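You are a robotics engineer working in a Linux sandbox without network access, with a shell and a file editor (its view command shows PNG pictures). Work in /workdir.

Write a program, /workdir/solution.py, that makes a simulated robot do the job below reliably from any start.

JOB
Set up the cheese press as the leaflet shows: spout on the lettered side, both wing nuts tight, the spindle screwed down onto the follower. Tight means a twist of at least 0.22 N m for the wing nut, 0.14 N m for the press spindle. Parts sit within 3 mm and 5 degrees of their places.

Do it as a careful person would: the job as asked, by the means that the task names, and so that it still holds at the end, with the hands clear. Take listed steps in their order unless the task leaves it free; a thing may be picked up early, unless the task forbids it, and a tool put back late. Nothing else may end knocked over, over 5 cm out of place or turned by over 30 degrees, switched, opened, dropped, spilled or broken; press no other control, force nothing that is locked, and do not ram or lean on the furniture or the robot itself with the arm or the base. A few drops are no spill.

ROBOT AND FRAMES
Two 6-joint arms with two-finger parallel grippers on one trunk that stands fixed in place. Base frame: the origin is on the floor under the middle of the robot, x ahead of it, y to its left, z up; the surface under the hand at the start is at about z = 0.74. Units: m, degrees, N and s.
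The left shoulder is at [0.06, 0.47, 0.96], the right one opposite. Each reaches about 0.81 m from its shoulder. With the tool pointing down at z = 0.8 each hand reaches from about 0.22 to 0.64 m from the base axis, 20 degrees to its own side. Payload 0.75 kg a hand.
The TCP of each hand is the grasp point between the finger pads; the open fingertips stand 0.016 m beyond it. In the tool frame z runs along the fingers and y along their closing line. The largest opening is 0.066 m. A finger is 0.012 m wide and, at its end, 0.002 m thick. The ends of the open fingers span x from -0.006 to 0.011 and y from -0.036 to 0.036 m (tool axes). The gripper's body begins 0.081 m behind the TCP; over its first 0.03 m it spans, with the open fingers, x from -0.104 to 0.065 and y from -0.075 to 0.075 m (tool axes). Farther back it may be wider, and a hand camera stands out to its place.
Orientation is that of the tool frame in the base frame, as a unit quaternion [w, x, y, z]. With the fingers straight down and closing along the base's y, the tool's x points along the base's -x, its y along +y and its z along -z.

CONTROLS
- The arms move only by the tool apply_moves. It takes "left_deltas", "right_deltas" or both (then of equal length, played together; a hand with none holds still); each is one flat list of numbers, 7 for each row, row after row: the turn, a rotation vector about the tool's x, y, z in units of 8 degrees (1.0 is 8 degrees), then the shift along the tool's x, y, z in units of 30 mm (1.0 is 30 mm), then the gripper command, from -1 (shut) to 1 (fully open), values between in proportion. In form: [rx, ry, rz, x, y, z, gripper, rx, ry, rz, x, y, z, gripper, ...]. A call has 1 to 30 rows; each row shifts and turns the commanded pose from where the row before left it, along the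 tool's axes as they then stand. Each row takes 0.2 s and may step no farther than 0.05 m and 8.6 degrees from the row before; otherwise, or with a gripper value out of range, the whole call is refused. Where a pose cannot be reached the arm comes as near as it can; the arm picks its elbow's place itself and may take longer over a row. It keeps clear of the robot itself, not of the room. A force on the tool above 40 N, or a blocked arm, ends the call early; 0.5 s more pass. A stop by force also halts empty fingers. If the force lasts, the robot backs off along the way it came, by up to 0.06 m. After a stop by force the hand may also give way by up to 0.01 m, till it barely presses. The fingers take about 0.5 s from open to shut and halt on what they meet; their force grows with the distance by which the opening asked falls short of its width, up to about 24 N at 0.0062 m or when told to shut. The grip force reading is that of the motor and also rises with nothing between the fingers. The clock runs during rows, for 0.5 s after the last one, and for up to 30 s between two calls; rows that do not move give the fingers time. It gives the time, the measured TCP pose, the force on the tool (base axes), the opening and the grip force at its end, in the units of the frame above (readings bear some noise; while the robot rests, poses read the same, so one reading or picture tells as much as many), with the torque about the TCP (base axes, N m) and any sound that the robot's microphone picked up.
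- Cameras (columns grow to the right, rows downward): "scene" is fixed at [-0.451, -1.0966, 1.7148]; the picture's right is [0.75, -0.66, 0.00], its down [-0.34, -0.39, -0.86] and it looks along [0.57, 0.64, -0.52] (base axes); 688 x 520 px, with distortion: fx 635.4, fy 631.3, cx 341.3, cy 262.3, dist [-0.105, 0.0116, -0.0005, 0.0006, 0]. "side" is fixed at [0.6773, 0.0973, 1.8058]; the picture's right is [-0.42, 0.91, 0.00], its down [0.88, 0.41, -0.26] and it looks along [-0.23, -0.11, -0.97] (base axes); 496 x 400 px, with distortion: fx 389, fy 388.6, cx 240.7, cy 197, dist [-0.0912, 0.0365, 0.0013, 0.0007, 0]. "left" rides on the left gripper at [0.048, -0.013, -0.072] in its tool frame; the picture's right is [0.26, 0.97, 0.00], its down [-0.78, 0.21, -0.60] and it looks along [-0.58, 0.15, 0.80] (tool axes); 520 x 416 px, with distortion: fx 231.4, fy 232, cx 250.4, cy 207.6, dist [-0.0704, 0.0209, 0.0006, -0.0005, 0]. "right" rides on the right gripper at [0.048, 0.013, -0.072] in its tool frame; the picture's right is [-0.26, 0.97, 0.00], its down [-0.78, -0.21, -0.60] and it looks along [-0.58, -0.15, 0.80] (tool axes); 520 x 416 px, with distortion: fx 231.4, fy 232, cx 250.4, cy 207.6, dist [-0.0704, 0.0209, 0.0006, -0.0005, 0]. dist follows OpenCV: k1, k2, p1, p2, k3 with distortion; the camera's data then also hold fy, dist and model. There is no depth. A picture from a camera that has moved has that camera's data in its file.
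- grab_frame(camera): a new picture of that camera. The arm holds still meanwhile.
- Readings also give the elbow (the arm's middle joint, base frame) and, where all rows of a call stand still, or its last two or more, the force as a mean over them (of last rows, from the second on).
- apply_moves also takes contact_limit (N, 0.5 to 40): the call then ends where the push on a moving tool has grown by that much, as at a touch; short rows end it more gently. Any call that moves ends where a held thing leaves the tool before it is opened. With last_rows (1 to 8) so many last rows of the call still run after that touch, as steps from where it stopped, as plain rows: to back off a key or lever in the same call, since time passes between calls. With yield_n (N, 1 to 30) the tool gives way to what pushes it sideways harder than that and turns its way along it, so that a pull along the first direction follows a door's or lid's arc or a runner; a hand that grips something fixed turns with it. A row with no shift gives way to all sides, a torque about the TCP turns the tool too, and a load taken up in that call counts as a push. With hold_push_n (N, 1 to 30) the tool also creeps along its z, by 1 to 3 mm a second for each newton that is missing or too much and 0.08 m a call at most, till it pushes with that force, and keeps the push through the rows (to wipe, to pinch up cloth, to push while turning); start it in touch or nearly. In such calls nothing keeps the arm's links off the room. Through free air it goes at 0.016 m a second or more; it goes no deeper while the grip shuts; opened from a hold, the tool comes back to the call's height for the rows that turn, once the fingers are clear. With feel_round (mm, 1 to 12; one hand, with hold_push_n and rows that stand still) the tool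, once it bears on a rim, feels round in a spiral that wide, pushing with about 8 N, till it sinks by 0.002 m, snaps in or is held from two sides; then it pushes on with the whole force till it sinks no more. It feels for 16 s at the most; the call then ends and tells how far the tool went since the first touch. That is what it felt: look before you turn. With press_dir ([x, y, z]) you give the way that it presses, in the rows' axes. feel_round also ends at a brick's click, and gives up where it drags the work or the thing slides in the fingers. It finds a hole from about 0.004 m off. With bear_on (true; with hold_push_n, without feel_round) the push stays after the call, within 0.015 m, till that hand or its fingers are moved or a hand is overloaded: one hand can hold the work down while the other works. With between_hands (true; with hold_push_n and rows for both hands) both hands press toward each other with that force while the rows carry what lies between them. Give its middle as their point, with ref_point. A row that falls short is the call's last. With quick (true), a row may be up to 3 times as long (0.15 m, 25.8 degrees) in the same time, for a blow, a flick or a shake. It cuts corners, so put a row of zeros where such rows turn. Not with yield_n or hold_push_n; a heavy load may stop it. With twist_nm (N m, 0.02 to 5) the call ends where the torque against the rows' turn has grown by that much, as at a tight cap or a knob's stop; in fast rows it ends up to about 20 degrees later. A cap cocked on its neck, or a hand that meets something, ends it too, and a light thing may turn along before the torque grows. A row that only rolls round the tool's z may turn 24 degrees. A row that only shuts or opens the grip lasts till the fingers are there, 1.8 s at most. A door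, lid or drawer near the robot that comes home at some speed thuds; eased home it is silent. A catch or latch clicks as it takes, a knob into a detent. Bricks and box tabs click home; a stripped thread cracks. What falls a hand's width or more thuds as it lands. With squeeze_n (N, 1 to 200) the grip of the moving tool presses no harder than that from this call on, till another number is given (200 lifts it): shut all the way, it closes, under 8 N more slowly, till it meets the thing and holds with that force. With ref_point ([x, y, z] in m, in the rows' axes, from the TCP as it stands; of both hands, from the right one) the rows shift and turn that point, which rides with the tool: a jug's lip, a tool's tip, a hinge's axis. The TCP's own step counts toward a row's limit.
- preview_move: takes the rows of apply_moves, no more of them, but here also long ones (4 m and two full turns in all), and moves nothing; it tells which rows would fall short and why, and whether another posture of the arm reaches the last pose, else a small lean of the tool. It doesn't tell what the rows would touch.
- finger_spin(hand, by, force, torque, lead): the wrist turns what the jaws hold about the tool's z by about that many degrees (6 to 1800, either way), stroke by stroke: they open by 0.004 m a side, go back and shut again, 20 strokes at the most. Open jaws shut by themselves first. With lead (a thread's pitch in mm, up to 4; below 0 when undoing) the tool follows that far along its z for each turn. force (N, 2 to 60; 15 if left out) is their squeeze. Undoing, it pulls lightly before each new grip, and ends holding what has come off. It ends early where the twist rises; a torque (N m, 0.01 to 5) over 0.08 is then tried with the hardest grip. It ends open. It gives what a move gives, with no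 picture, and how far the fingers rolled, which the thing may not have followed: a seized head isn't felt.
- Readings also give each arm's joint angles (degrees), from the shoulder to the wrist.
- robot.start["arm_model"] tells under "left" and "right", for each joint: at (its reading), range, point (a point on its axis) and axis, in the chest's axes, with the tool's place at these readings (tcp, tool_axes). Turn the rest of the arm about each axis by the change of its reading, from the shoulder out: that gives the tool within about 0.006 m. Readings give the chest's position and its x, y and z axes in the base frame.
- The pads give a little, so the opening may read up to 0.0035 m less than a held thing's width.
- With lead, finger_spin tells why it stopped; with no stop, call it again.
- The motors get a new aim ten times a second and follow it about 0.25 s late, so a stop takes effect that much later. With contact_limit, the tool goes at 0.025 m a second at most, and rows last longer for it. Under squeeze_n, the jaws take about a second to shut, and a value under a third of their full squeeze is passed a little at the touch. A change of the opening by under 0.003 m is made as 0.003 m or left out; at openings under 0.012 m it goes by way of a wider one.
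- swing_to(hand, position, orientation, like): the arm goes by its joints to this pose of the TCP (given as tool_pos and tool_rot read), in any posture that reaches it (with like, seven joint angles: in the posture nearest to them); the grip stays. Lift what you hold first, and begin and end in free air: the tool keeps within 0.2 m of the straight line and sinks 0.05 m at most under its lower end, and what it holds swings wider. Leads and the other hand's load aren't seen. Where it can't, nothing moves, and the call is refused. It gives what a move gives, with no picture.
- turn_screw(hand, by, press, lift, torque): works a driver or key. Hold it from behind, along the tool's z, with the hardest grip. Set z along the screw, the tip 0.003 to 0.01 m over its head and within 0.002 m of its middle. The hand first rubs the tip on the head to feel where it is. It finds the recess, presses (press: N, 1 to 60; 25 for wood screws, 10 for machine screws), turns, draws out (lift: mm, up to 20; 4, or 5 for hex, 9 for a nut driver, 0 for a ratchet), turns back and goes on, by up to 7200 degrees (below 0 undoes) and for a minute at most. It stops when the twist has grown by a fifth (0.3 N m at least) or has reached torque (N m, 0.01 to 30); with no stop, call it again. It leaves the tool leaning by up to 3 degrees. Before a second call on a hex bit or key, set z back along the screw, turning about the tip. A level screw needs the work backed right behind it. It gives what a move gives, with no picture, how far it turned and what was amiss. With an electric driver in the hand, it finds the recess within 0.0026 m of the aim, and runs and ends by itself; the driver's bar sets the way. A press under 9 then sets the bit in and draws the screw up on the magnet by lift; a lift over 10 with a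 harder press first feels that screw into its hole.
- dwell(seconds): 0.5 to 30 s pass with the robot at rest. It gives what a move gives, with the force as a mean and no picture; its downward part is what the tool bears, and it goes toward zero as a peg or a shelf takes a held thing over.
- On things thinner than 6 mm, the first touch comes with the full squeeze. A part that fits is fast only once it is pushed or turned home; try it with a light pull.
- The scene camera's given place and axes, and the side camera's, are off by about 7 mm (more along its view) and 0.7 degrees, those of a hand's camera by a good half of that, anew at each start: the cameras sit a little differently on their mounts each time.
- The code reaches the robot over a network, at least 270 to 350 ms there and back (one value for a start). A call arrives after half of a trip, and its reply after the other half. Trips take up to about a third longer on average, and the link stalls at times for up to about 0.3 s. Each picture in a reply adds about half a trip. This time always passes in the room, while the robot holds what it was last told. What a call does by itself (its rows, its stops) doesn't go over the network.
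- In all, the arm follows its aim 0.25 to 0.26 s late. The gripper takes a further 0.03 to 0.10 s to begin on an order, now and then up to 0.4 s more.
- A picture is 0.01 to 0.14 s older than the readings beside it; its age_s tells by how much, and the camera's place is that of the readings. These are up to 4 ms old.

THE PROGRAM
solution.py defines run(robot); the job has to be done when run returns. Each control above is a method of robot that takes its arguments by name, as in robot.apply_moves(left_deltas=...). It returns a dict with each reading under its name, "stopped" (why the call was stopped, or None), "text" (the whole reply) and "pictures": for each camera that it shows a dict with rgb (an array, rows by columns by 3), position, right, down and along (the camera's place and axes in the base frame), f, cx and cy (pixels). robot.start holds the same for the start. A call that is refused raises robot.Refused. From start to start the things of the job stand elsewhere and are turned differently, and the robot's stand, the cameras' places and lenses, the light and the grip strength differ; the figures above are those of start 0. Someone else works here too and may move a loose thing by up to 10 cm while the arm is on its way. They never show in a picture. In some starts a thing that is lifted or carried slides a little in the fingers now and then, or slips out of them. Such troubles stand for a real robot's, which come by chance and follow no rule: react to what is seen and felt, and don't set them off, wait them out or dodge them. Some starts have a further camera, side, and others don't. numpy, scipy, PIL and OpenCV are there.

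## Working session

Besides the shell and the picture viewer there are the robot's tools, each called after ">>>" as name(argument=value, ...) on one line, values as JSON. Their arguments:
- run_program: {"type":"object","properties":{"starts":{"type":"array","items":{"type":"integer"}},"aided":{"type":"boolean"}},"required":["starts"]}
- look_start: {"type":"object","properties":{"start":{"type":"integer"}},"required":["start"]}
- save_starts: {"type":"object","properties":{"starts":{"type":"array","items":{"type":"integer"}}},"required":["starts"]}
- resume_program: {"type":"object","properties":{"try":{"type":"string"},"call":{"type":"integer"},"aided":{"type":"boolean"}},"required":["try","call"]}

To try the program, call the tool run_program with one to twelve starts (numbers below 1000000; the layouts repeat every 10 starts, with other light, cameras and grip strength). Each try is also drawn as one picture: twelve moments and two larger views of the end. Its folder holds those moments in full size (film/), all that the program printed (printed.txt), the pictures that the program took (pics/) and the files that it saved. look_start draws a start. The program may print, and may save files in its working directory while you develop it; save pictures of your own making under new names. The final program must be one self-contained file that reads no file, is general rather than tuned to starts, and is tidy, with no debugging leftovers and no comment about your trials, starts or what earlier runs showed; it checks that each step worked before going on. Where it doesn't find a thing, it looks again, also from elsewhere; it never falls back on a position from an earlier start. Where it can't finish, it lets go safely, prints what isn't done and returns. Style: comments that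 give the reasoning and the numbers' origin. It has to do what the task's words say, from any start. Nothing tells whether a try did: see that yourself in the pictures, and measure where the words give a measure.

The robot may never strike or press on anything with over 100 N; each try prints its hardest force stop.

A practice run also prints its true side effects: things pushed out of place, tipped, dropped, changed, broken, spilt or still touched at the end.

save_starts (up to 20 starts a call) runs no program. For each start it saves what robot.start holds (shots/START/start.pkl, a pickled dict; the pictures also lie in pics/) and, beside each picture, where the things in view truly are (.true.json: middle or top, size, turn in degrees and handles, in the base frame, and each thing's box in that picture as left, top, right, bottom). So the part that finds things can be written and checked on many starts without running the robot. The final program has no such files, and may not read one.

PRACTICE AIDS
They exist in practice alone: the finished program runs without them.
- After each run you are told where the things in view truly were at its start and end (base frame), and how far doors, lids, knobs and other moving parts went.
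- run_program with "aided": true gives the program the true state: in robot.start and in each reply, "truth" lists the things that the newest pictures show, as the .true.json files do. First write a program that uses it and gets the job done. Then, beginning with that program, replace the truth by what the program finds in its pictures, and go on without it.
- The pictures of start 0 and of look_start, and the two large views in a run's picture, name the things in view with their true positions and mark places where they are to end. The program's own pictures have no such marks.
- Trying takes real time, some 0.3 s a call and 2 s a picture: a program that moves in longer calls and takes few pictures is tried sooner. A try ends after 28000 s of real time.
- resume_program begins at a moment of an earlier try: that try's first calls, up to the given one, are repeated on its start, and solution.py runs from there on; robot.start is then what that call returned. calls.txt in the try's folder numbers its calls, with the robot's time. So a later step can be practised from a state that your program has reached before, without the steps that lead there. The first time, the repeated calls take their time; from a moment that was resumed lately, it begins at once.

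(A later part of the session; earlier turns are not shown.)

```bash
cd /workdir; cat src/c_view.py src/d_hand.py
```

```text
# ---------------------------------------------------------------- pictures

Fit = namedtuple('Fit', 'twist information points quality')
EDGE_WAYS = 8
BORDER = 64


class View:
    """One picture of a hand camera. Its pose is kept up to date by the filter."""

    def __init__(self, picture, camera):
        self.camera = camera
        self.image = cv2.GaussianBlur(picture['rgb'].astype(np.float32), (0, 0), 0.6)
        self.size = np.array(self.image.shape[1::-1])
        self.focal = np.array([picture['f'], picture.get('fy', picture['f'])])
        self.centre = np.array([picture['cx'], picture['cy']])
        self.distortion = np.array(picture.get('dist', np.zeros(5)), float)
        self.covered = np.zeros(self.image.shape[:2], bool)
        self.maps = {}

    @property
    def eye(self):
        return self.camera.pose[:3, 3]

    def project(self, points):
        """Pixels of the points; those behind or far beside the camera come out beside the picture."""
        local = place(inv(self.camera.pose), points)
        x, y = np.moveaxis(np.clip(local[..., :2] / np.maximum(local[..., 2:], 1e-6), -2, 2), -1, 0)
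        k1, k2, p1, p2, k3 = self.distortion
        r2 = x * x + y * y
        radial = 1 + r2 * (k1 + r2 * (k2 + r2 * k3))
        return self.centre + self.focal * np.stack([x * radial + 2 * p1 * x * y + p2 * (r2 + 2 * x * x),
                                                    y * radial + 2 * p2 * x * y + p1 * (r2 + 2 * y * y)], -1)

    def rays(self, pixels):
        plane = cv2.undistortPoints(((pixels - self.centre) / self.focal).reshape(-1, 1, 2), np.eye(3), self.distortion)
        return np.c_[plane[:, 0], np.ones(len(plane))] @ self.camera.pose[:3, :3].T

    def at_height(self, pixels, z):
        rays = self.rays(np.asarray(pixels, float))
        return self.eye + rays * (z - self.eye[2]) / np.minimum(rays[:, 2:], -1e-3)

    def cover(self, shape, pose):
        """Marks the pixels that show this shape (the fingers), so that its edges are not taken for a part's."""
        columns, rows = (np.arange(2, n, 4.0) for n in self.size)
        far = self.eye + self.rays(np.stack(np.meshgrid(columns, rows), -1))
        hidden = shape.hides(place(inv(pose), far), place(inv(pose), self.eye), 0.0005)
        self.covered = cv2.resize(hidden.reshape(len(rows), -1).astype(np.float32), self.size) > 0.2

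    def free(self, pixels):
        index = np.clip(pixels.round().astype(int), 0, self.size - 1)
        return ((pixels > 3) & (pixels < self.size - 4)).all(-1) & ~self.covered[index[..., 1], index[..., 0]]

    def sample(self, pixels, layer=None):
        flat = pixels.reshape(len(pixels), -1, 2).astype(np.float32)
        values = cv2.remap(self.image if layer is None else layer, flat, None, cv2.INTER_LINEAR,
                           borderMode=cv2.BORDER_REPLICATE)
        return values.reshape(pixels.shape[:-1] + values.shape[2:])

    def outline(self, shape, pose, blockers=()):
        """The shape's visible edge points in the room, their pixels and the edges' normals in the picture."""
        eye = place(inv(pose), self.eye)
        local, ways = shape.outline(eye)
        points = place(pose, local)
        pixels = self.project(points)
        seen = np.flatnonzero(self.free(pixels))
        seen = seen[~shape.hides(local[seen], eye)]
        for other, other_pose in blockers:
            seen = seen[~other.hides(place(inv(other_pose), points[seen]), place(inv(other_pose), self.eye), 0.0005)]
        along = self.project(points[seen] + 1e-4 * ways[seen] @ pose[:3, :3].T) - pixels[seen]
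        along /= norm(along, axis=1, keepdims=True) + 1e-12
        return points[seen], pixels[seen], along[:, ::-1] * [1, -1]

    def flow(self, points, about):
        """How the points' pixels move with a twist about that point: (points, 2, 6)."""
        steps = np.stack([self.project(points + 1e-6 * axis) - self.project(points) for axis in (X, Y, Z)], -1) * 1e6
        return np.concatenate([steps, np.cross((points - about)[:, None], steps)], -1)

    def nearest_edges(self, pixels, normals, reach):
        """For each pixel the offset along its normal to the most likely edge, and that edge's contrast."""
        offsets = np.arange(-reach - 1, reach + 1.01, 0.5)
        track = pixels[:, None] + normals[:, None] * offsets[:, None]
        colours = sum(self.sample(track + k * normals[:, None, ::-1] * [1, -1]) for k in (-1, 0, 1)) / 3
        slope = norm(colours[:, 2:] - colours[:, :-2], axis=2)
        before, here, after = slope[:, :-2], slope[:, 1:-1], slope[:, 2:]
        found = offsets[2:-2] + np.clip(0.25 * (before - after) / np.minimum(before - 2 * here + after, -1e-6), -1, 1)
        # Contrast counts against the brightness; the 25 keeps the grain of dark places from passing as edges.
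        contrast = (here >= before) * (here > after) * here / (colours[:, 2:-2].mean(2) + 25)
        best = np.arange(len(pixels)), (np.minimum(contrast, 0.25) * np.exp(-(found / reach) ** 2)).argmax(1)
        return found[best], contrast[best]

    def edge_maps(self):
        """For each of some directions, how much every pixel is near such an edge (0 to 1), with a border."""
        if 'edges' not in self.maps:
            gx, gy = (cv2.Sobel(self.image, -1, *order) / 8 for order in ((1, 0), (0, 1)))
            slopes = [norm(gx * np.cos(a) + gy * np.sin(a), axis=2) for a in np.arange(EDGE_WAYS) * np.pi / EDGE_WAYS]
            maps = []
            for k in range(EDGE_WAYS):
                edge = np.clip(10 * (slopes[k] - slopes[k - EDGE_WAYS // 2]) / (self.image.mean(2) + 25), 0, 1)
                maps.append(self.bordered(cv2.GaussianBlur(edge, (0, 0), 1.0), 0.15))
            self.maps['edges'] = np.array(maps)
        return self.maps['edges']

    def bordered(self, layer, unknown):
        return np.pad(np.where(self.covered, unknown, layer).astype(np.float32), BORDER, constant_values=unknown)

    def edge_scores(self, pixels, normals):
        index = np.clip(pixels.round().astype(int) + BORDER, 0, self.size + 2 * BORDER - 1)
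        way = np.round(np.arctan2(normals[:, 1], normals[:, 0]) / np.pi * EDGE_WAYS).astype(int) % EDGE_WAYS
        return self.edge_maps()[way, index[..., 1], index[..., 0]].mean(-1)

    def fit(self, shape, pose, covariance, blockers=()):
        """The twist of the shape that lays its edges on the picture's, given how uncertain the pose is."""
        about = pose[:3, 3]
        root = np.linalg.cholesky(covariance + 1e-12 * np.eye(6))
        points, pixels, normals = self.outline(shape, pose, blockers)
        if len(points) < 12:
            return Fit(np.zeros(6), np.zeros((6, 6)), len(points), 0)
        # Where the edges may be pixels away, draw likely twists and home in on those that score best.
        units = np.zeros(6)
        flow = self.flow(points, about) @ root
        if np.median(norm(flow, axis=(1, 2))) > 1.5:
            draw, best = np.random.default_rng(0), np.zeros((1, 6))
            for width, count in ((1.3, 4000), (0.4, 1500), (0.15, 1000), (0.06, 500)):
                tries = np.vstack([best, best[draw.integers(len(best), size=count)] + width * draw.normal(size=(count, 6))])
                scores = self.edge_scores(pixels + np.moveaxis(flow @ tries.T, -1, 0), normals) - 0.004 * (tries ** 2).sum(1)
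                best = tries[np.argsort(-scores)[:12]]
            units = best[0]
        # Gauss-Newton with ever shorter searches. Neighbouring points share their errors, so that all of
        # them together count as no more than 20 measurements of 0.5 px.
        for reach in (4, 3, 3, 2, 2):
            points, pixels, normals = self.outline(shape, nudged(pose, root @ units), blockers)
            if len(points) < 12:
                return Fit(np.zeros(6), np.zeros((6, 6)), len(points), 0)
            rows = np.einsum('ni,nij->nj', normals, self.flow(points, about + (root @ units)[:3]))
            offsets, contrast = self.nearest_edges(pixels, normals, reach)
            weights = np.clip(contrast / 0.1, 0, 1) * (contrast > 0.03) / (1 + (offsets / (0.3 * reach)) ** 2) ** 2
            weights *= min(1, 20 / (weights.sum() + 1e-9)) / 0.5 ** 2
            information = rows.T @ (rows * weights[:, None])
            units = units + np.linalg.solve(np.eye(6) + root.T @ information @ root,
                                            root.T @ rows.T @ (weights * offsets) - units)
        return Fit(root @ units, information, len(points), np.mean((abs(offsets) < 1) & (contrast > 0.03)))


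# ------------------------------------------------------------------ filter

class Thing:
    """Something with a pose in its parent's frame. Its errors are a twist in the parent's axes."""
    unknowns = 6

    def __init__(self, name, shape=None, parent=None, local=np.eye(4)):
        self.name, self.shape, self.parent, self.local = name, shape, parent, local

    @property
    def pose(self):
        return self.parent.pose @ self.local if self.parent else self.local

    def effect(self, about):
        """The twist about that point of the room which each of the unknowns causes."""
        axes = self.parent.pose[:3, :3] if self.parent else np.eye(3)
        return np.block([[axes, cross_matrix(self.pose[:3, 3] - about) @ axes], [np.zeros((3, 3)), axes]])

    def correct(self, step):
        self.local = nudged(self.local, step)


class Linkage(Thing):
    """An arm's true tool pose. Each joint is off its reading by an offset, a sag and a play that gravity takes up."""
    unknowns = 18
    # In degrees, and degrees for each N m: the sizes that the robot's description and calibration pictures give.
    SPREAD = np.array([1, 1, 1, 2.5, 2.5, 2.5, 0, 0.06, 0.1, 0.6, 0.6, 0.6, 0, 0, 0, 0.12, 0.12, 0.12])

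    def __init__(self, side):
        super().__init__(side + ' arm')
        self.side, self.errors = side, np.zeros(18)

    def basis(self, angles):
        torques = gravity_torques(self.side, angles)
        return np.hstack([np.eye(6), np.diag(torques), np.diag(np.tanh(torques / 0.05))])

    def set(self, angles):
        self.angles, self.terms = angles, self.basis(angles)
        self.correct(0)

    def effect(self, about):
        return np.radians(np.hstack([np.cross(self.axes, about - self.pivots), self.axes]).T) @ self.terms

    def correct(self, step):
        self.errors = self.errors + step
        self.axes, self.pivots, self.local = chain(self.side, self.angles + self.terms @ self.errors)


class Filter:
    """One Kalman filter for both arms' errors, the cameras' mounts and all parts' poses."""

    def __init__(self):
        self.slots, self.covariance = {}, np.zeros((0, 0))

    def put(self, thing, deviations):
        """Takes the thing in, or forgets how it was measured; it is now known this well."""
        if thing not in self.slots:
            self.slots[thing] = slice(len(self.covariance), len(self.covariance) + thing.unknowns)
            self.covariance = np.pad(self.covariance, (0, thing.unknowns))
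        self.fade(thing, 0, deviations)
        return thing

    def fade(self, thing, keep, deviations):
        slot = self.slots[thing]
        self.covariance[slot] *= keep
        self.covariance[:, slot] *= keep
        self.covariance[slot, slot] += np.diag(np.square(deviations))

    def effect(self, thing, about):
        matrix = np.zeros((6, len(self.covariance)))
        while thing:
            matrix[:, self.slots[thing]] = thing.effect(about)
            thing = thing.parent
        return matrix

    def relative(self, thing, other):
        """How the unknowns move the thing against the other, and the covariance of that twist."""
        about = thing.pose[:3, 3]
        matrix = self.effect(thing, about) - self.effect(other, about)
        return matrix, matrix @ self.covariance @ matrix.T

    def learn(self, thing, other, twist, information):
        """Takes in a fit of the thing against the other: its twist is the posterior, given this filter's prior."""
        matrix, covariance = self.relative(thing, other)
        shared = self.covariance @ matrix.T
        step = shared @ np.linalg.solve(covariance + 1e-12 * np.eye(6), twist)
        self.covariance -= shared @ np.linalg.solve(np.eye(6) + information @ covariance, information) @ shared.T
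        self.covariance = (self.covariance + self.covariance.T) / 2
        for each, slot in self.slots.items():
            each.correct(step[slot])


# ------------------------------------------------------------------- hands

# What the joint errors do not explain: it changes over about 25 degrees of joint travel.
HAND_SLACK = spread([0.7, 0.7, 0.9], [0.25, 0.25, 0.15])
MOUNT_SLACK = spread(3, 0.4)
FULL_GAP = 0.066


def camera_pose(picture):
    pose = shift(picture['position'])
    pose[:3, :3] = Rotation.from_matrix(np.array([picture[axis] for axis in ('right', 'down', 'along')]).T).as_matrix()
    return pose


class Hand(Thing):
    """One arm with its gripper and camera. Poses are true ones; angles are as the motors read them."""

    def __init__(self, robot, belief, side):
        super().__init__(side, GRIPPER, belief.put(Linkage(side), Linkage.SPREAD))
        self.robot, self.belief, self.side = robot, belief, side
        belief.put(self, HAND_SLACK)
        self.parent.set(self.read_angles(robot.start))
        self.take(robot.start)
        self.mount = inv(self.read_pose(robot.start)) @ camera_pose(robot.start['pictures'][side])
        self.camera = belief.put(Thing(side + ' camera', None, self, self.mount), MOUNT_SLACK)
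        self.command, self.opening, self.held = self.angles - self.friction(self.angles)[0], self.gap, None

    @property
    def angles(self):
        return self.parent.angles

    def read_pose(self, reply):
        pose = shift(reply[self.side + '_tool_pos'])
        pose[:3, :3] = Rotation.from_quat(np.roll(reply[self.side + '_tool_rot'], -1)).as_matrix()
        return pose

    def read_angles(self, reply):
        """From the tool's pose, which is read more finely than the joints are."""
        coarse = np.delete(reply[self.side + '_joint angles'], 2) * JOINT_SIGN[self.side]
        fine = joint_angles(self.side, self.read_pose(reply))
        return fine if fine is not None and abs(fine - coarse).max() < 3 else coarse

    def take(self, reply):
        self.moved_to(self.read_angles(reply))
        self.gap = reply[self.side + '_finger_gap']
        self.force, self.torque = (np.array(reply[self.side + key]) for key in ('_wrist_force', '_ft_torque'))

    def moved_to(self, angles):
        travel = abs(angles - self.angles).max()
        keep = np.exp(-travel / 25 - 0.04 * min(travel, 1))
        self.local = nudged(np.eye(4), keep * twist_between(np.eye(4), self.local))
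        self.belief.fade(self, keep, np.sqrt(1 - keep ** 2) * HAND_SLACK)
        self.parent.set(angles)

    def picture(self, picture=None):
        """A new view. The joints creep, so the arm's pose is taken from the picture's own data."""
        picture = picture or self.robot.grab_frame(camera=self.side)['pictures'][self.side]
        angles = joint_angles(self.side, camera_pose(picture) @ inv(self.mount))
        if angles is not None and abs(angles - self.angles).max() < 5:
            self.moved_to(angles)
        view = View(picture, self.camera)
        view.hand, view.angles = self, self.angles
        if self.gap > 0.055 and not self.held:
            self.sight_fingers(view)
        view.cover(fingers_shape(round(self.gap, 3)), self.pose)
        return view

    def sight_fingers(self, view):
        """The open fingers tell where on the gripper the camera sits."""
        covariance = self.belief.relative(self, self.camera)[1]
        if covariance[:3, :3].trace() > 0.0005 ** 2:
            fit = view.fit(finger_edges(self.gap), self.pose, covariance)
            if fit.quality > 0.6:
                self.belief.learn(self, self.camera, fit.twist, fit.information)

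    def aim(self, pose):
        """The motor angles that bring the tool truly to the pose, or None."""
        angles = joint_angles(self.side, pose @ inv(self.local))
        if angles is None or (angles < JOINT_LOW).any() or (angles > JOINT_HIGH).any():
            return None
        return angles - self.parent.basis(angles) @ self.parent.errors

    def friction(self, angles):
        """A joint rests within a band round its command: the band's middle and half width, in degrees."""
        torques = gravity_torques(self.side, angles)
        return (np.array([0, 0.45, 0.45, 0, 0, 0]) + np.array([0, 0.07, 0, 2, 0.5, 0]) * torques,
                np.array([0.12, 0.35, 0.42, 0.27, 0.27, 0.22]) + np.array([0, 0.055, 0, 0, 0, 0]) * abs(torques))

    def send(self, commands, **options):
        """Commands these motor angles one after the other. Returns why the robot stopped early, or None."""
        rows, last = [], chain(self.side, self.command)[2]
        for command in commands:
            pose = chain(self.side, command)[2]
            step = twist_between(np.eye(4), inv(last) @ pose)
            rows.append([*np.degrees(step[3:]) / 8, *step[:3] / 0.03, 2 * self.opening / FULL_GAP - 1])
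            last = pose
        for first in range(0, len(rows), 30):
            deltas = np.clip(rows[first:first + 30], -9, [9] * 6 + [1]).ravel().tolist()
            self.reply = self.robot.apply_moves(**{self.side + '_deltas': deltas}, **options)
            self.take(self.reply)
            if self.reply['stopped']:
                self.command = self.angles - self.friction(self.angles)[0]
                return self.reply['stopped']
        self.command = commands[-1]
        return None

    def follow(self, path, touching=False, **options):
        """Moves through these motor angles, leading each joint by the friction that it has to overcome.

        In free air the command ends in the middle of the friction band, where the joints do not creep."""
        middle, half = self.friction(self.angles)
        start = last = self.angles
        trail, commands = start - self.command - middle, []
        for angles in path:
            middle, half = self.friction(angles)
            way = np.sign(angles - last)
            due = np.clip(abs(angles - last) / 0.06 - 0.3, 0, 1) * (-way * trail < half)
            trail = trail + due * (-way * half - trail)
            commands.append(angles - middle - trail)
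            last = angles
        commands += [commands[-1]] * 2 + [last - middle] * (not touching)
        stopped = self.send(subdivided([self.command] + commands, self.side), **options)
        if not stopped and not touching:
            # Only changes of the command matter, so loads and model errors are dropped from the reckoning here.
            trail = np.where(abs(self.angles - start) > 2, 0, self.angles - self.command - middle)
            self.command = self.angles - middle - np.clip(trail, -half, half)
        return stopped

    def line(self, goal, step=0.012):
        """Motor angles along the straight way to the pose."""
        start = self.pose
        twist = twist_between(start, goal)
        count = int(max(norm(twist[:3]) / step, np.degrees(norm(twist[3:])) / 4)) + 1
        path = [self.aim(nudged(start, twist * k / count)) for k in range(1, count + 1)]
        if path[-1] is None:
            raise Trouble(f'the {self.side} hand does not reach {goal[:3, 3].round(3)}')
        return [angles for angles in path if angles is not None]

    def move(self, goal, step=0.012, **options):
        return self.follow(self.line(goal, step), **options)

    def settle(self, goal, within=0.001, point=np.zeros(3), tries=6):
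        """Corrects until that point of the tool is so near its goal; the joints stick and slip by about 1 mm."""
        for _ in range(tries):
            error = twist_between(self.pose @ shift(point), goal @ shift(point))
            if norm(error[:3]) < within and np.degrees(norm(error[3:])) < max(0.8, 500 * within):
                return True
            if self.move(goal):
                break
        return False

    def grip(self, opening, squeeze=200):
        self.opening = min(opening, FULL_GAP)
        return self.send([self.command], squeeze_n=squeeze)


def subdivided(path, side):
    """The path after its first point, with points put in so that no row exceeds 35 mm or 7.5 degrees."""
    result = []
    for start, end in zip(path, path[1:]):
        twist = twist_between(chain(side, start)[2], chain(side, end)[2])
        count = int(max(norm(twist[:3]) / 0.035, np.degrees(norm(twist[3:])) / 7.5, abs(end - start).max() / 12)) + 1
        result += list(np.linspace(start, end, count + 1)[1:])
    return result
```

```bash
cd /workdir; cat src/f_scene.py; for f in build.sh tail.py draw.py devlib.py e1.py t4.py mont.py zoom.py; do echo "#### $f"; cat dev/$f; done
```

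```text
# ---------------------------------------------------------------- planning

def rest_angles(side):
    """Drawn in and high, beside the work."""
    return joint_angles(side, shift(SHOULDER[side] + [0.24, 0, 0.1]) @ pointing(0, 0))


class Planner:
    """Knows what stands where, and finds free poses and ways for the hands."""

    def __init__(self, robot):
        self.robot, self.belief, self.things = robot, Filter(), []
        self.hands = self.left, self.right = [Hand(robot, self.belief, side) for side in ('left', 'right')]
        self.chance = np.random.default_rng(0)

    def obstacles(self, hand, ignore=()):
        other = self.right if hand is self.left else self.left
        return ([(thing.shape, thing.pose) for thing in self.things if thing is not hand.held and thing not in ignore]
                + [(ROOM, np.eye(4)), (GRIPPER, other.pose), (fingers_shape(round(other.gap, 3)), other.pose)])

    def room_at(self, hand, angles, obstacles, gap=None, load=None, table=True):
        """The least clearance of gripper, forearm, fingers and load (a shape and its pose in the tool frame).

        The gripper's size is known less well than the fingers' is, so 8 mm are taken off its clearance."""
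        _, pivots, tool = chain(hand.side, angles + hand.parent.terms @ hand.parent.errors)
        parts = [(GRIPPER, tool, 0.008), (fingers_shape(round(hand.gap if gap is None else gap, 3)), tool, 0)]
        if load:
            parts.append((load[0], tool @ load[1], 0))
        forearm = np.linspace(pivots[2], pivots[3], 12)
        least = min(place(pose, shape.skin)[:, 2].min() - TABLE for shape, pose, _ in parts[:3 if table else 1])
        for other, other_pose in obstacles:
            least = min(least, other.distance(place(inv(other_pose), forearm)) - 0.045,
                        *[clearance(shape, pose, other, other_pose) - doubt for shape, pose, doubt in parts])
        return least

    def way_to(self, hand, goal):
        """A free way in joint space: straight if it can be, else by one or two points that lie higher."""
        obstacles, start = self.obstacles(hand), hand.angles
        load = hand.held and (hand.held.shape, hand.held.local)
        room = functools.partial(self.room_at, hand, obstacles=obstacles, load=load)
        ends = [(chain(hand.side, angles)[2][:3, 3], room(angles)) for angles in (start, goal)]

        def free(angles):
            # 2 cm cover what the arm cuts off its corners; near the ends there is only what the ends have.
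            here = chain(hand.side, angles)[2][:3, 3]
            return room(angles) > min(0.02, *[0.7 * least - 0.002 + 0.1 * norm(here - point) for point, least in ends])

        def raised(angles, height):
            tool = shift(0, 0, height) @ chain(hand.side, angles)[2]
            for inwards in np.arange(0, 0.3, 0.02):
                result = hand.aim(shift(inwards * (SHOULDER[hand.side] - tool[:3, 3]) * [1, 1, 0]) @ tool)
                if result is not None:
                    return result
            return angles

        plain = [[], *[[raised((start + goal) / 2, h)] for h in (0.05, 0.12)],
                 *[[raised(start, a), raised(goal, b)] for a, b in itertools.product((0.04, 0.1, 0.2), repeat=2)]]
        chancy = ([np.clip(raised(end, self.chance.uniform(0, 0.25)) + self.chance.normal(0, [12, 10, 12, 10, 10, 20]),
                           JOINT_LOW, JOINT_HIGH) for end in (start, goal)] for _ in range(150))
        for stops in itertools.chain(plain, chancy):
            path = subdivided([start, *stops, goal], hand.side)
            if all(map(free, stops + path[2::3] + path[1::3] + path[::3])):
                return path
        return None

    def travel(self, hand, goal):
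        """Goes to a pose, or to motor angles, round whatever stands between."""
        angles = hand.aim(goal) if goal.ndim == 2 else goal
        path = None if angles is None else self.way_to(hand, angles)
        if path is None:
            raise Trouble(f'no free way for the {hand.side} hand')
        # Shorter first and last steps, so that neither the arm nor its load is jerked.
        path = [(2 * hand.angles + path[0]) / 3, *path[:-1], (2 * path[-1] + [hand.angles, *path][-2]) / 3, path[-1]]
        stopped = hand.follow(path)
        if stopped:
            raise Trouble(f'the {hand.side} hand was stopped on its way: {stopped}')


#### build.sh
#!/bin/sh
# usage: build.sh [experiment file]  -> dev solution.py
cd /workdir; cat src/*.py dev/draw.py dev/tail.py "$@" > solution.py; python3 -m py_compile solution.py
#### tail.py

# ===== dev hooks =====
import pickle,time,traceback,os,base64,zlib
np.set_printoptions(precision=4, suppress=True, linewidth=200)
LOG=[];TXT=open('dev.txt','w');T0=time.time()
def say(*a):
    print(f'[{len(LOG)}]',*a,file=TXT,flush=True)
class Logged:
    def __init__(s,robot): s.r=robot; s.start=robot.start; s.Refused=robot.Refused; s.truth={}; s.t=0
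    def __getattr__(s,name):
        f=getattr(s.r,name)
        def call(**k):
            r=f(**k); LOG.append((name,k,{a:b for a,b in r.items() if a!='pictures'})); s.t=r.get('t',s.t); s.last=r
            if r.get('stopped'): say('STOPPED',name,r['stopped'])
            return r
        return call
def dev_end():
    pickle.dump(LOG,open('log.pkl','wb')); say('end',round(time.time()-T0),'s real', round(time.process_time()),'cpu')
#### draw.py
def overlay(view,bodies,s=2,gain=1.2):
    im=cv2.resize(np.clip(view.image[:,:,::-1]*gain,0,255).astype(np.uint8),None,fx=s,fy=s,interpolation=cv2.INTER_CUBIC)
    for k,(m,M) in enumerate(bodies):
        P,uv,n=view.outline(m,M,[b for j,b in enumerate(bodies) if j!=k])
        for p in uv: cv2.circle(im,tuple(((p+.5)*s*16-8).round().astype(int)),12,(255,0,255),-1,cv2.LINE_AA,4)
    m=cv2.resize(view.covered.astype(np.uint8),None,fx=s,fy=s,interpolation=0)
    im[cv2.morphologyEx(m,cv2.MORPH_GRADIENT,np.ones((2,2)))>0]=(0,0,160)
    return im
KIND={'cheese press base':'base','whey tray':'tray','cheese mold':'mold','wooden follower':'follower','crossbar':'crossbar','pillar tube':'tube','press washer':'washer','wing nut':'nut','press spindle':'spindle','press parts board':'board','cheese press leaflet':'leaflet'}
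def truth_pose(t):
    M=shift(t['centre'][0],t['centre'][1],t['foot_top_z'][0])@turn(Z,t['yaw'])
    return M@shift(0,.0215,0) if 'tray' in t['name'] else M
#### devlib.py
import sys,pickle,time,glob,json,os
sys.path.insert(0,'/workdir/dev')
for _f in sorted(glob.glob('/workdir/src/*.py')): exec(compile(open(_f).read(),_f,'exec'))
exec(open('/workdir/dev/draw.py').read())
from mont import mont
np.set_printoptions(precision=4, suppress=True, linewidth=200)
def load_pic(png):
    d=json.load(open(png[:-4]+'.json')); d['rgb']=np.ascontiguousarray(cv2.imread(png)[:,:,::-1]); return d
def run_pics(run): return [f for f in sorted(glob.glob(f'/workdir/runs/{run}/pics/*.png'),key=lambda f:int(os.path.basename(f).split('_')[0])) if not os.path.basename(f).startswith('000')]
def rpose(r,h):
    M=shift(r[h+'_tool_pos']);M[:3,:3]=Rotation.from_quat(np.roll(r[h+'_tool_rot'],-1)).as_matrix();return M
def after_rows(M,d):
    out=[]
    for row in np.reshape(d,(-1,7)):
        M=M@nudged(np.eye(4),np.r_[row[3:6]*.03,np.radians(row[:3]*8)]);out.append(M)
    return out
class FakeRobot: pass
def run_truth(run):
    L=pickle.load(open(f'/workdir/runs/{run}/log.pkl','rb'));T={}
    for n,k,r in L:
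        for t in r.get('truth') or []: T.setdefault((t['name'],tuple(np.round(t['centre'],2))),t)
    return list(T.values())
#### e1.py
def run(robot):
    robot=Logged(robot);P=Planner(robot);LAG=[]
    try:
        for hand in P.hands: hand.follow(subdivided([hand.angles,rest_angles(hand.side)],hand.side))
        for hand,s in((P.right,-1),(P.left,1)):
            for x,y,z,az,lean,roll in SURVEY:
                goal=shift(x,s*y,z)@pointing(s*az,lean,s*roll); q=hand.aim(goal)
                if q is None: say('no aim',x,y); continue
                c0=hand.command.copy();P.travel(hand,goal); say(hand.side,(twist_between(goal,hand.pose)[:3]*1000).round(1),(hand.angles-q).round(2))
                if len(LAG)<4:
                    for k in range(5): hand.move(goal); say('   ',(twist_between(goal,hand.pose)[:3]*1000).round(1),(hand.angles-q).round(2))
                LAG.append(1); hand.picture()
            P.travel(hand,rest_angles(hand.side))
    except Exception: say(traceback.format_exc())
    dev_end()
SURVEY=[(.27,.36,1.04,0,0,0),(.28,.1,1.04,0,0,0),(.43,.06,1.04,-20,15,20),(.46,.3,1.02,0,10,0),(.55,.48,1.0,-80,20,0),(.64,.3,1.02,-20,20,50),(.38,.42,1.0,-60,25,0)]
#### t4.py
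from devlib import *
# calibrate on truth-seeded things, then gather colours
CORE={'base':[(x,y,.029) for x in np.linspace(-.1,.1,6) for y in(-.065,-.02,.02,.065)],'tray':[(x,y,.002) for x in(-.03,0,.03) for y in(-.03,0,.03)],
'mold':[(.047*np.cos(a),.047*np.sin(a),z) for a in np.arange(12)*.523 for z in(.02,.04,.07)],'follower':[(.03*np.cos(a),.03*np.sin(a),.008) for a in np.arange(12)*.523]+[(0,0,.04)],
'crossbar':[(x,y,.019) for x in(-.075,-.05,-.025,.025,.05,.075) for y in(-.008,.008)],'washer':[(.009*np.cos(a),.009*np.sin(a),.004) for a in np.arange(8)*.785],'board':[(x,y,.01) for x in np.linspace(-.095,.095,6) for y in(-.075,-.025,.025,.075)],'tube':[(0,0,z) for z in(.02,.05,.08,.1)],
'nut':[(0,0,0)],'spindle':[(0,0,0)]}
C={k:[] for k in CORE};ALL={}
for st in range(10):
    run=f'007_start{st}';r=FakeRobot();r.start=pickle.load(open(f'/workdir/shots/{st}/start.pkl','rb'));P=Planner(r)
    TT=run_truth(run);th=[]
    for t in TT:
        k=KIND[t['name']]
        if k in SHAPES and k not in('nut','spindle'): th.append(P.belief.put(Thing(k,SHAPES[k],None,truth_pose(t)),spread([1,1,.3],[.1,.1,.7])))
    th.sort(key=lambda t:-t.shape.radius);V=[]
    for f in run_pics(run):
        h=P.left if 'left' in f else P.right;pic=load_pic(f);h.moved_to(joint_angles(h.side,camera_pose(pic)@inv(h.mount)));V.append(h.picture(pic))
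    for ps in range(2):
      Q={}
      for v in V:
        v.hand.moved_to(v.angles)
        for t in th:
            bl=[(o.shape,o.pose) for o in th if o is not t];f=v.fit(t.shape,t.pose,P.belief.relative(t,v.camera)[1],bl)
            if f.points>40: Q.setdefault(t.name,[]).append(round(f.quality,2))
            if f.quality>.6 and f.points>(150 if ps==0 else 30): P.belief.learn(t,v.camera,f.twist,f.information)
        if ps==0: continue
        grid=np.array([(x,y,TABLE) for x in np.arange(.22,.8,.02) for y in np.arange(-.6,.6,.02)]);uv=v.project(grid);c=v.sample(uv[v.free(uv)][None])[0];c=c[(c[:,1]>c[:,0]*1.1)&(c[:,1]>c[:,2])];tab=np.median(np.log(c+8),0)
        C.setdefault('table',[]).append(np.log(c+8)-tab);C.setdefault('raw',[]).append(tab[None])
        for t in th:
            W=place(t.pose,np.array(CORE[t.name]));uv=v.project(W);ok=v.free(uv)
            for o in th:
                if o is not t: ok&=~o.shape.hides(place(inv(o.pose),W),place(inv(o.pose),v.eye),.002)
            if ok.any(): C[t.name].append(np.log(v.sample(uv[ok][None])[0]+8)-tab)
        for t in TT:
            k=KIND[t['name']]
            if k=='nut':
                W=np.array([t['centre']]);uv=v.project(W)
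                if v.free(uv).all() and not any(o.shape.hides(place(inv(o.pose),W),place(inv(o.pose),v.eye),.002).any() for o in th): C[k].append(np.log(v.sample(uv[None])[0]+8)-tab)
        ALL.setdefault(st,[]).append((v.camera.pose.copy(),))
    print(st,{k:(min(q),np.median(q).round(2)) for k,q in Q.items()}.__repr__().replace('np.float64',''))
for k,c in C.items():
    if c:
        c=np.vstack(c);f=np.c_[c[:,0]-c[:,1],c[:,2]-c[:,1],c[:,1]];print(k,len(c),np.percentile(f,[3,20,50,80,97],axis=0).T.round(2).tolist())
pickle.dump(ALL,open('/tmp/cams.pkl','wb'))
#### mont.py
import sys,pickle,cv2,numpy as np
def mont(ims,out,cols=3,scale=1.0,labels=None):
    ims=[cv2.resize(i,None,fx=scale,fy=scale,interpolation=cv2.INTER_CUBIC) for i in ims]
    H=max(i.shape[0] for i in ims);W=max(i.shape[1] for i in ims)
    rows=(len(ims)+cols-1)//cols; M=np.zeros((rows*H,cols*W,3),np.uint8)
    for k,i in enumerate(ims):
        i=i.copy()
        if labels: cv2.putText(i,str(labels[k]),(3,14),0,0.5,(0,255,255),1)
        M[k//cols*H:k//cols*H+i.shape[0],k%cols*W:k%cols*W+i.shape[1]]=i
    cv2.imwrite(out,M)
if __name__=='__main__':
    log=pickle.load(open(sys.argv[1]+'/log.pkl','rb')); idx=eval(sys.argv[2]); cols=int(sys.argv[3]); sc=float(sys.argv[4])
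    rot=len(sys.argv)>6
    mont([np.ascontiguousarray(log[i]['pic']['rgb'][::-1,::-1,::-1] if rot else log[i]['pic']['rgb'][:,:,::-1]) for i in idx],sys.argv[5],cols,sc,[f"{i} {log[i]['tag']}" for i in idx])
#### zoom.py
import sys,pickle,cv2,numpy as np
from mont import mont
def crop(rgb,x0,y0,w,h,s,grid=10,gain=1.0):
    im=cv2.resize(np.ascontiguousarray(rgb[y0:y0+h,x0:x0+w,::-1]),None,fx=s,fy=s,interpolation=cv2.INTER_CUBIC)
    im=np.clip(im*gain,0,255).astype(np.uint8)
    for x in range((x0//grid+1)*grid,x0+w,grid):
        X=int((x-x0+.5)*s); cv2.line(im,(X,0),(X,6),(0,255,255),1); 
        if x%(2*grid)==0: cv2.putText(im,str(x),(X-12,18),0,0.4,(0,255,255),1)
    for y in range((y0//grid+1)*grid,y0+h,grid):
        Y=int((y-y0+.5)*s); cv2.line(im,(0,Y),(6,Y),(0,255,255),1)
        if y%(2*grid)==0: cv2.putText(im,str(y),(8,Y+4),0,0.4,(0,255,255),1)
    return im
```

View /workdir/start0/pics/000_scene.png

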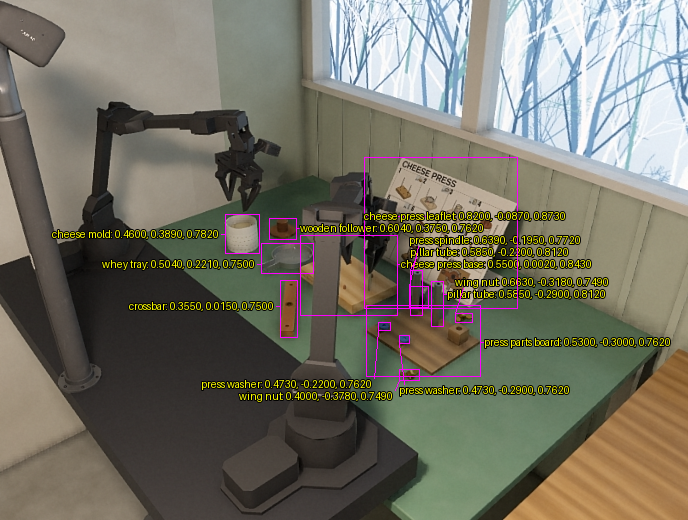

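```bash
cd /workdir; cat runs/004*/printed.txt | tail -20; cat runs/008*/dev.txt | head -30; python3 - <<'E'
import json,glob
for t in json.load(open(glob.glob('/workdir/shots/0/pics/*scene.true.json')[0]))['things'] if isinstance(json.load(open(glob.glob('/workdir/shots/0/pics/*scene.true.json')[0])),dict) else json.load(open(glob.glob('/workdir/shots/0/pics/*scene.true.json')[0])): print(t)
E
```

```text
move err [-3.1619 -0.6245 10.9018] [-0.4 -0.9 -0.2] right 167.9 p [ 0.4856 -0.136   0.9192] F [-4.2, -3.7, 0.9] T [-0.05, 0.19, 0.01] gap 0.0659 0.0 q [38.0, 20.1, 0.0, 97.8, 0.8, 26.3, -1.0] None
PIC 0 right 
move err [ 6.5  4.8 10.9] [ 0.1 -1.2  0.3] right 170.2 p [ 0.5495 -0.0882  0.8209] F [-8.7, -5.7, 7.9] T [0.36, -0.46, 0.0] gap 0.0659 0.0 q [38.0, 42.8, 0.0, 78.9, -0.1, 22.1, 0.2] None
PIC 1 right 
grip right 172.1 p [ 0.5522 -0.0884  0.8213] F [-8.0, -7.1, 6.2] T [0.61, -0.86, 0.03] gap 0.005 23.9 q [37.8, 43.1, 0.0, 78.2, 0.0, 22.5, -0.2] None
PIC 2 right 
move err [10.9 -4.   0. ] [ 0.5 -0.7  1.3] right 174.4 p [ 0.5431 -0.0924  0.8213] F [12.3, 7.4, 4.6] T [-0.11, 0.29, 0.01] gap 0.005 24.0 q [38.3, 41.3, 0.0, 82.1, -2.4, 19.9, 3.7] None
PIC 3 right 
[{'name': 'cheese press base', 'centre': [0.545, -0.002, 0.843], 'size': [0.24, 0.16, 0.206], 'yaw': -96.0, 'tilt': 0, 'foot_top_z': [0.74, 0.946]}]
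move err [ 4.  -5.  -0.4] [0.4 0.2 0.4] right 176.7 p [ 0.5271 -0.0974  0.8209] F [12.8, 6.4, 4.3] T [-0.04, 0.16, 0.06] gap 0.0055 23.8 q [39.1, 38.9, 0.0, 86.8, -5.6, 17.8, 7.6] None
PIC 4 right 
[{'name': 'cheese press base', 'centre': [0.537, -0.008, 0.843], 'size': [0.24, 0.16, 0.206], 'yaw': -101.0, 'tilt': 0, 'foot_top_z': [0.74, 0.946]}]
move err [ 3.1 -4.1 -0.3] [0.2 0.2 0.5] right 178.9 p [ 0.5102 -0.1015  0.8206] F [12.4, 3.4, 5.1] T [-0.07, 0.22, -0.03] gap 0.0059 24.2 q [40.2, 36.6, 0.0, 91.4, -9.8, 15.8, 13.2] None
PIC 5 right 
[{'name': 'cheese press base', 'centre': [0.528, -0.013, 0.843], 'size': [0.24, 0.16, 0.206], 'yaw': -105.0, 'tilt': 0, 'foot_top_z': [0.74, 0.946]}]
move err [ 0.7 -2.3 -0.3] [ 0.1  0.  -0. ] right 181.2 p [ 0.4909 -0.1038  0.8203] F [11.8, 4.9, 2.2] T [-0.11, 0.06, -0.04] gap 0.0061 23.6 q [41.6, 34.2, 0.0, 95.9, -14.7, 14.0, 19.2] None
PIC 6 right 
[{'name': 'cheese press base', 'centre': [0.517, -0.018, 0.843], 'size': [0.24, 0.16, 0.206], 'yaw': -110.0, 'tilt': 0, 'foot_top_z': [0.74, 0.946]}]
grip right 183.1 p [ 0.4697 -0.0883  0.8165] F [-0.4, 0.6, 0.8] T [0.04, -0.13, 0.08] gap 0.0659 0.1 q [44.3, 34.1, 0.0, 96.9, -15.1, 14.1, 19.8] None
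PIC 7 scene 
[4] step [-2.  2.  2.  2. -2. -2.] [ 0.13  0.49 -0.24 -0.43  0.41  0.34]
[5]      12.5 [ 0.06  0.55 -0.23 -0.02  0.41  0.12]
[6]      13.5 [ 0.05  0.54 -0.17 -0.03  0.37  0.11]
[7]      14.5 [ 0.07  0.6  -0.21 -0.11  0.43  0.03]
[8]      15.5 [ 0.07  0.58 -0.11 -0.11  0.36  0.03]
[9] step [ 2.  2. -2. -2.  2. -2.] [-0.08  0.37  0.9   0.29 -0.49  0.23]
[10]      18.0 [-0.09  0.39  0.87  0.28 -0.48  0.22]
[11]      19.0 [-0.09  0.42  0.81  0.28 -0.45  0.22]
[12]      20.0 [-0.09  0.45  0.75  0.28 -0.43  0.22]
[13]      21.0 [-0.09  0.45  0.74  0.28 -0.41  0.22]
[14] relaxed [-2.  2. -2. -2.  2.  2.] [-0.02 -0.23  0.3  -0.37 -0.06  0.15]
[15]      24.1 [-0.02 -0.24  0.34 -0.37 -0.09  0.14]
[16]      25.1 [-0.02 -0.26  0.39 -0.37 -0.12  0.15]
[17]      26.1 [-0.01 -0.27  0.43 -0.38 -0.15  0.05]
[18] relaxed [-2. -2.  2.  2.  2.  2.] [ 0.01  0.15  0.24 -0.12  0.05  0.11]
[19]      29.1 [ 0.01  0.15  0.23 -0.12  0.07  0.11]
[20]      30.1 [ 0.01  0.15  0.23 -0.12  0.07  0.11]
[21]      31.2 [ 0.01  0.15  0.22 -0.12  0.09  0.11]
[63] step [ 2.  2. -2.  2. -2.  2.] [ 0.03  0.29  0.76 -0.16  0.15  0.35]
[64]      100.8 [ 0.04  0.32  0.7  -0.09  0.09  0.16]
[65]      101.8 [ 0.05  0.31  0.72 -0.02 -0.02  0.13]
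[66]      102.8 [ 0.06  0.32  0.68 -0.02  0.01  0.14]
[67]      103.8 [ 0.05  0.35  0.64 -0.02  0.02  0.13]
[68] step [-2.  2.  2.  2. -2. -2.] [ 0.13  0.21 -0.    0.1   0.09 -0.02]
[69]      106.3 [ 0.1   0.2   0.1   0.11 -0.01 -0.05]
[70]      107.3 [ 0.08  0.21  0.16  0.11 -0.07 -0.09]
[71]      108.3 [ 0.04  0.29  0.07  0.15  0.1  -0.13]
[72]      109.3 [ 0.13  0.32  0.07 -0.05  0.1   0.07]
[73] relaxed [-2. -2.  2.  2. -2.  2.] [ 0.05 -0.21  0.29 -0.06 -0.3   0.01]
[74]      112.4 [-0.05 -0.22  0.29  0.14 -0.31 -0.21]
{'name': 'cheese press base', 'centre': [0.55, 0.002, 0.843], 'size': [0.24, 0.16, 0.206], 'yaw': -94.0, 'tilt': 0, 'foot_top_z': [0.74, 0.945], 'box': [300, 235, 397, 315]}
{'name': 'whey tray', 'centre': [0.504, 0.221, 0.75], 'size': [0.124, 0.167, 0.02], 'yaw': -88.0, 'tilt': 0, 'foot_top_z': [0.74, 0.76], 'box': [261, 243, 313, 273]}
{'name': 'cheese mold', 'centre': [0.46, 0.389, 0.782], 'size': [0.096, 0.096, 0.085], 'yaw': 69.0, 'tilt': 0, 'foot_top_z': [0.74, 0.825], 'box': [225, 214, 259, 253]}
{'name': 'wooden follower', 'centre': [0.604, 0.375, 0.762], 'size': [0.087, 0.087, 0.045], 'yaw': -88.0, 'tilt': 0, 'foot_top_z': [0.74, 0.785], 'box': [269, 218, 296, 239]}
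{'name': 'crossbar', 'centre': [0.355, 0.015, 0.75], 'size': [0.23, 0.034, 0.02], 'yaw': 49.0, 'tilt': 0, 'foot_top_z': [0.74, 0.76], 'box': [280, 280, 297, 337]}
{'name': 'pillar tube', 'centre': [0.585, -0.22, 0.812], 'size': [0.02, 0.019, 0.124], 'yaw': -90.0, 'tilt': 0, 'foot_top_z': [0.75, 0.874], 'box': [410, 270, 422, 315]}
{'name': 'press washer', 'centre': [0.473, -0.22, 0.762], 'size': [0.026, 0.025, 0.004], 'yaw': -90.0, 'tilt': 0, 'foot_top_z': [0.76, 0.764], 'box': [378, 322, 390, 330]}
{'name': 'pillar tube', 'centre': [0.585, -0.29, 0.812], 'size': [0.02, 0.019, 0.124], 'yaw': -90.0, 'tilt': 0, 'foot_top_z': [0.75, 0.874], 'box': [431, 281, 443, 326]}
{'name': 'press washer', 'centre': [0.473, -0.29, 0.762], 'size': [0.026, 0.025, 0.004], 'yaw': -90.0, 'tilt': 0, 'foot_top_z': [0.76, 0.764], 'box': [399, 335, 409, 343]}
{'name': 'wing nut', 'centre': [0.663, -0.318, 0.749], 'size': [0.046, 0.017, 0.023], 'yaw': -20.0, 'tilt': 90, 'foot_top_z': [0.74, 0.757], 'box': [455, 313, 472, 322]}
{'name': 'wing nut', 'centre': [0.4, -0.378, 0.749], 'size': [0.046, 0.017, 0.023], 'yaw': 153.0, 'tilt': 90, 'foot_top_z': [0.74, 0.757], 'box': [399, 369, 419, 380]}
{'name': 'press spindle', 'centre': [0.639, -0.195, 0.772], 'size': [0.044, 0.044, 0.074], 'yaw': -64.0, 'tilt': 90, 'foot_top_z': [0.75, 0.794], 'box': [409, 286, 428, 307]}
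{'name': 'press parts board', 'centre': [0.53, -0.3, 0.762], 'size': [0.22, 0.18, 0.045], 'yaw': -90.0, 'tilt': 0, 'foot_top_z': [0.74, 0.785], 'box': [366, 305, 480, 376]}
{'name': 'cheese press leaflet', 'centre': [0.82, -0.087, 0.873], 'size': [0.42, 0.193, 0.265], 'yaw': -91.0, 'tilt': 0, 'foot_top_z': [0.74, 1.005], 'box': [364, 157, 517, 308]}
```

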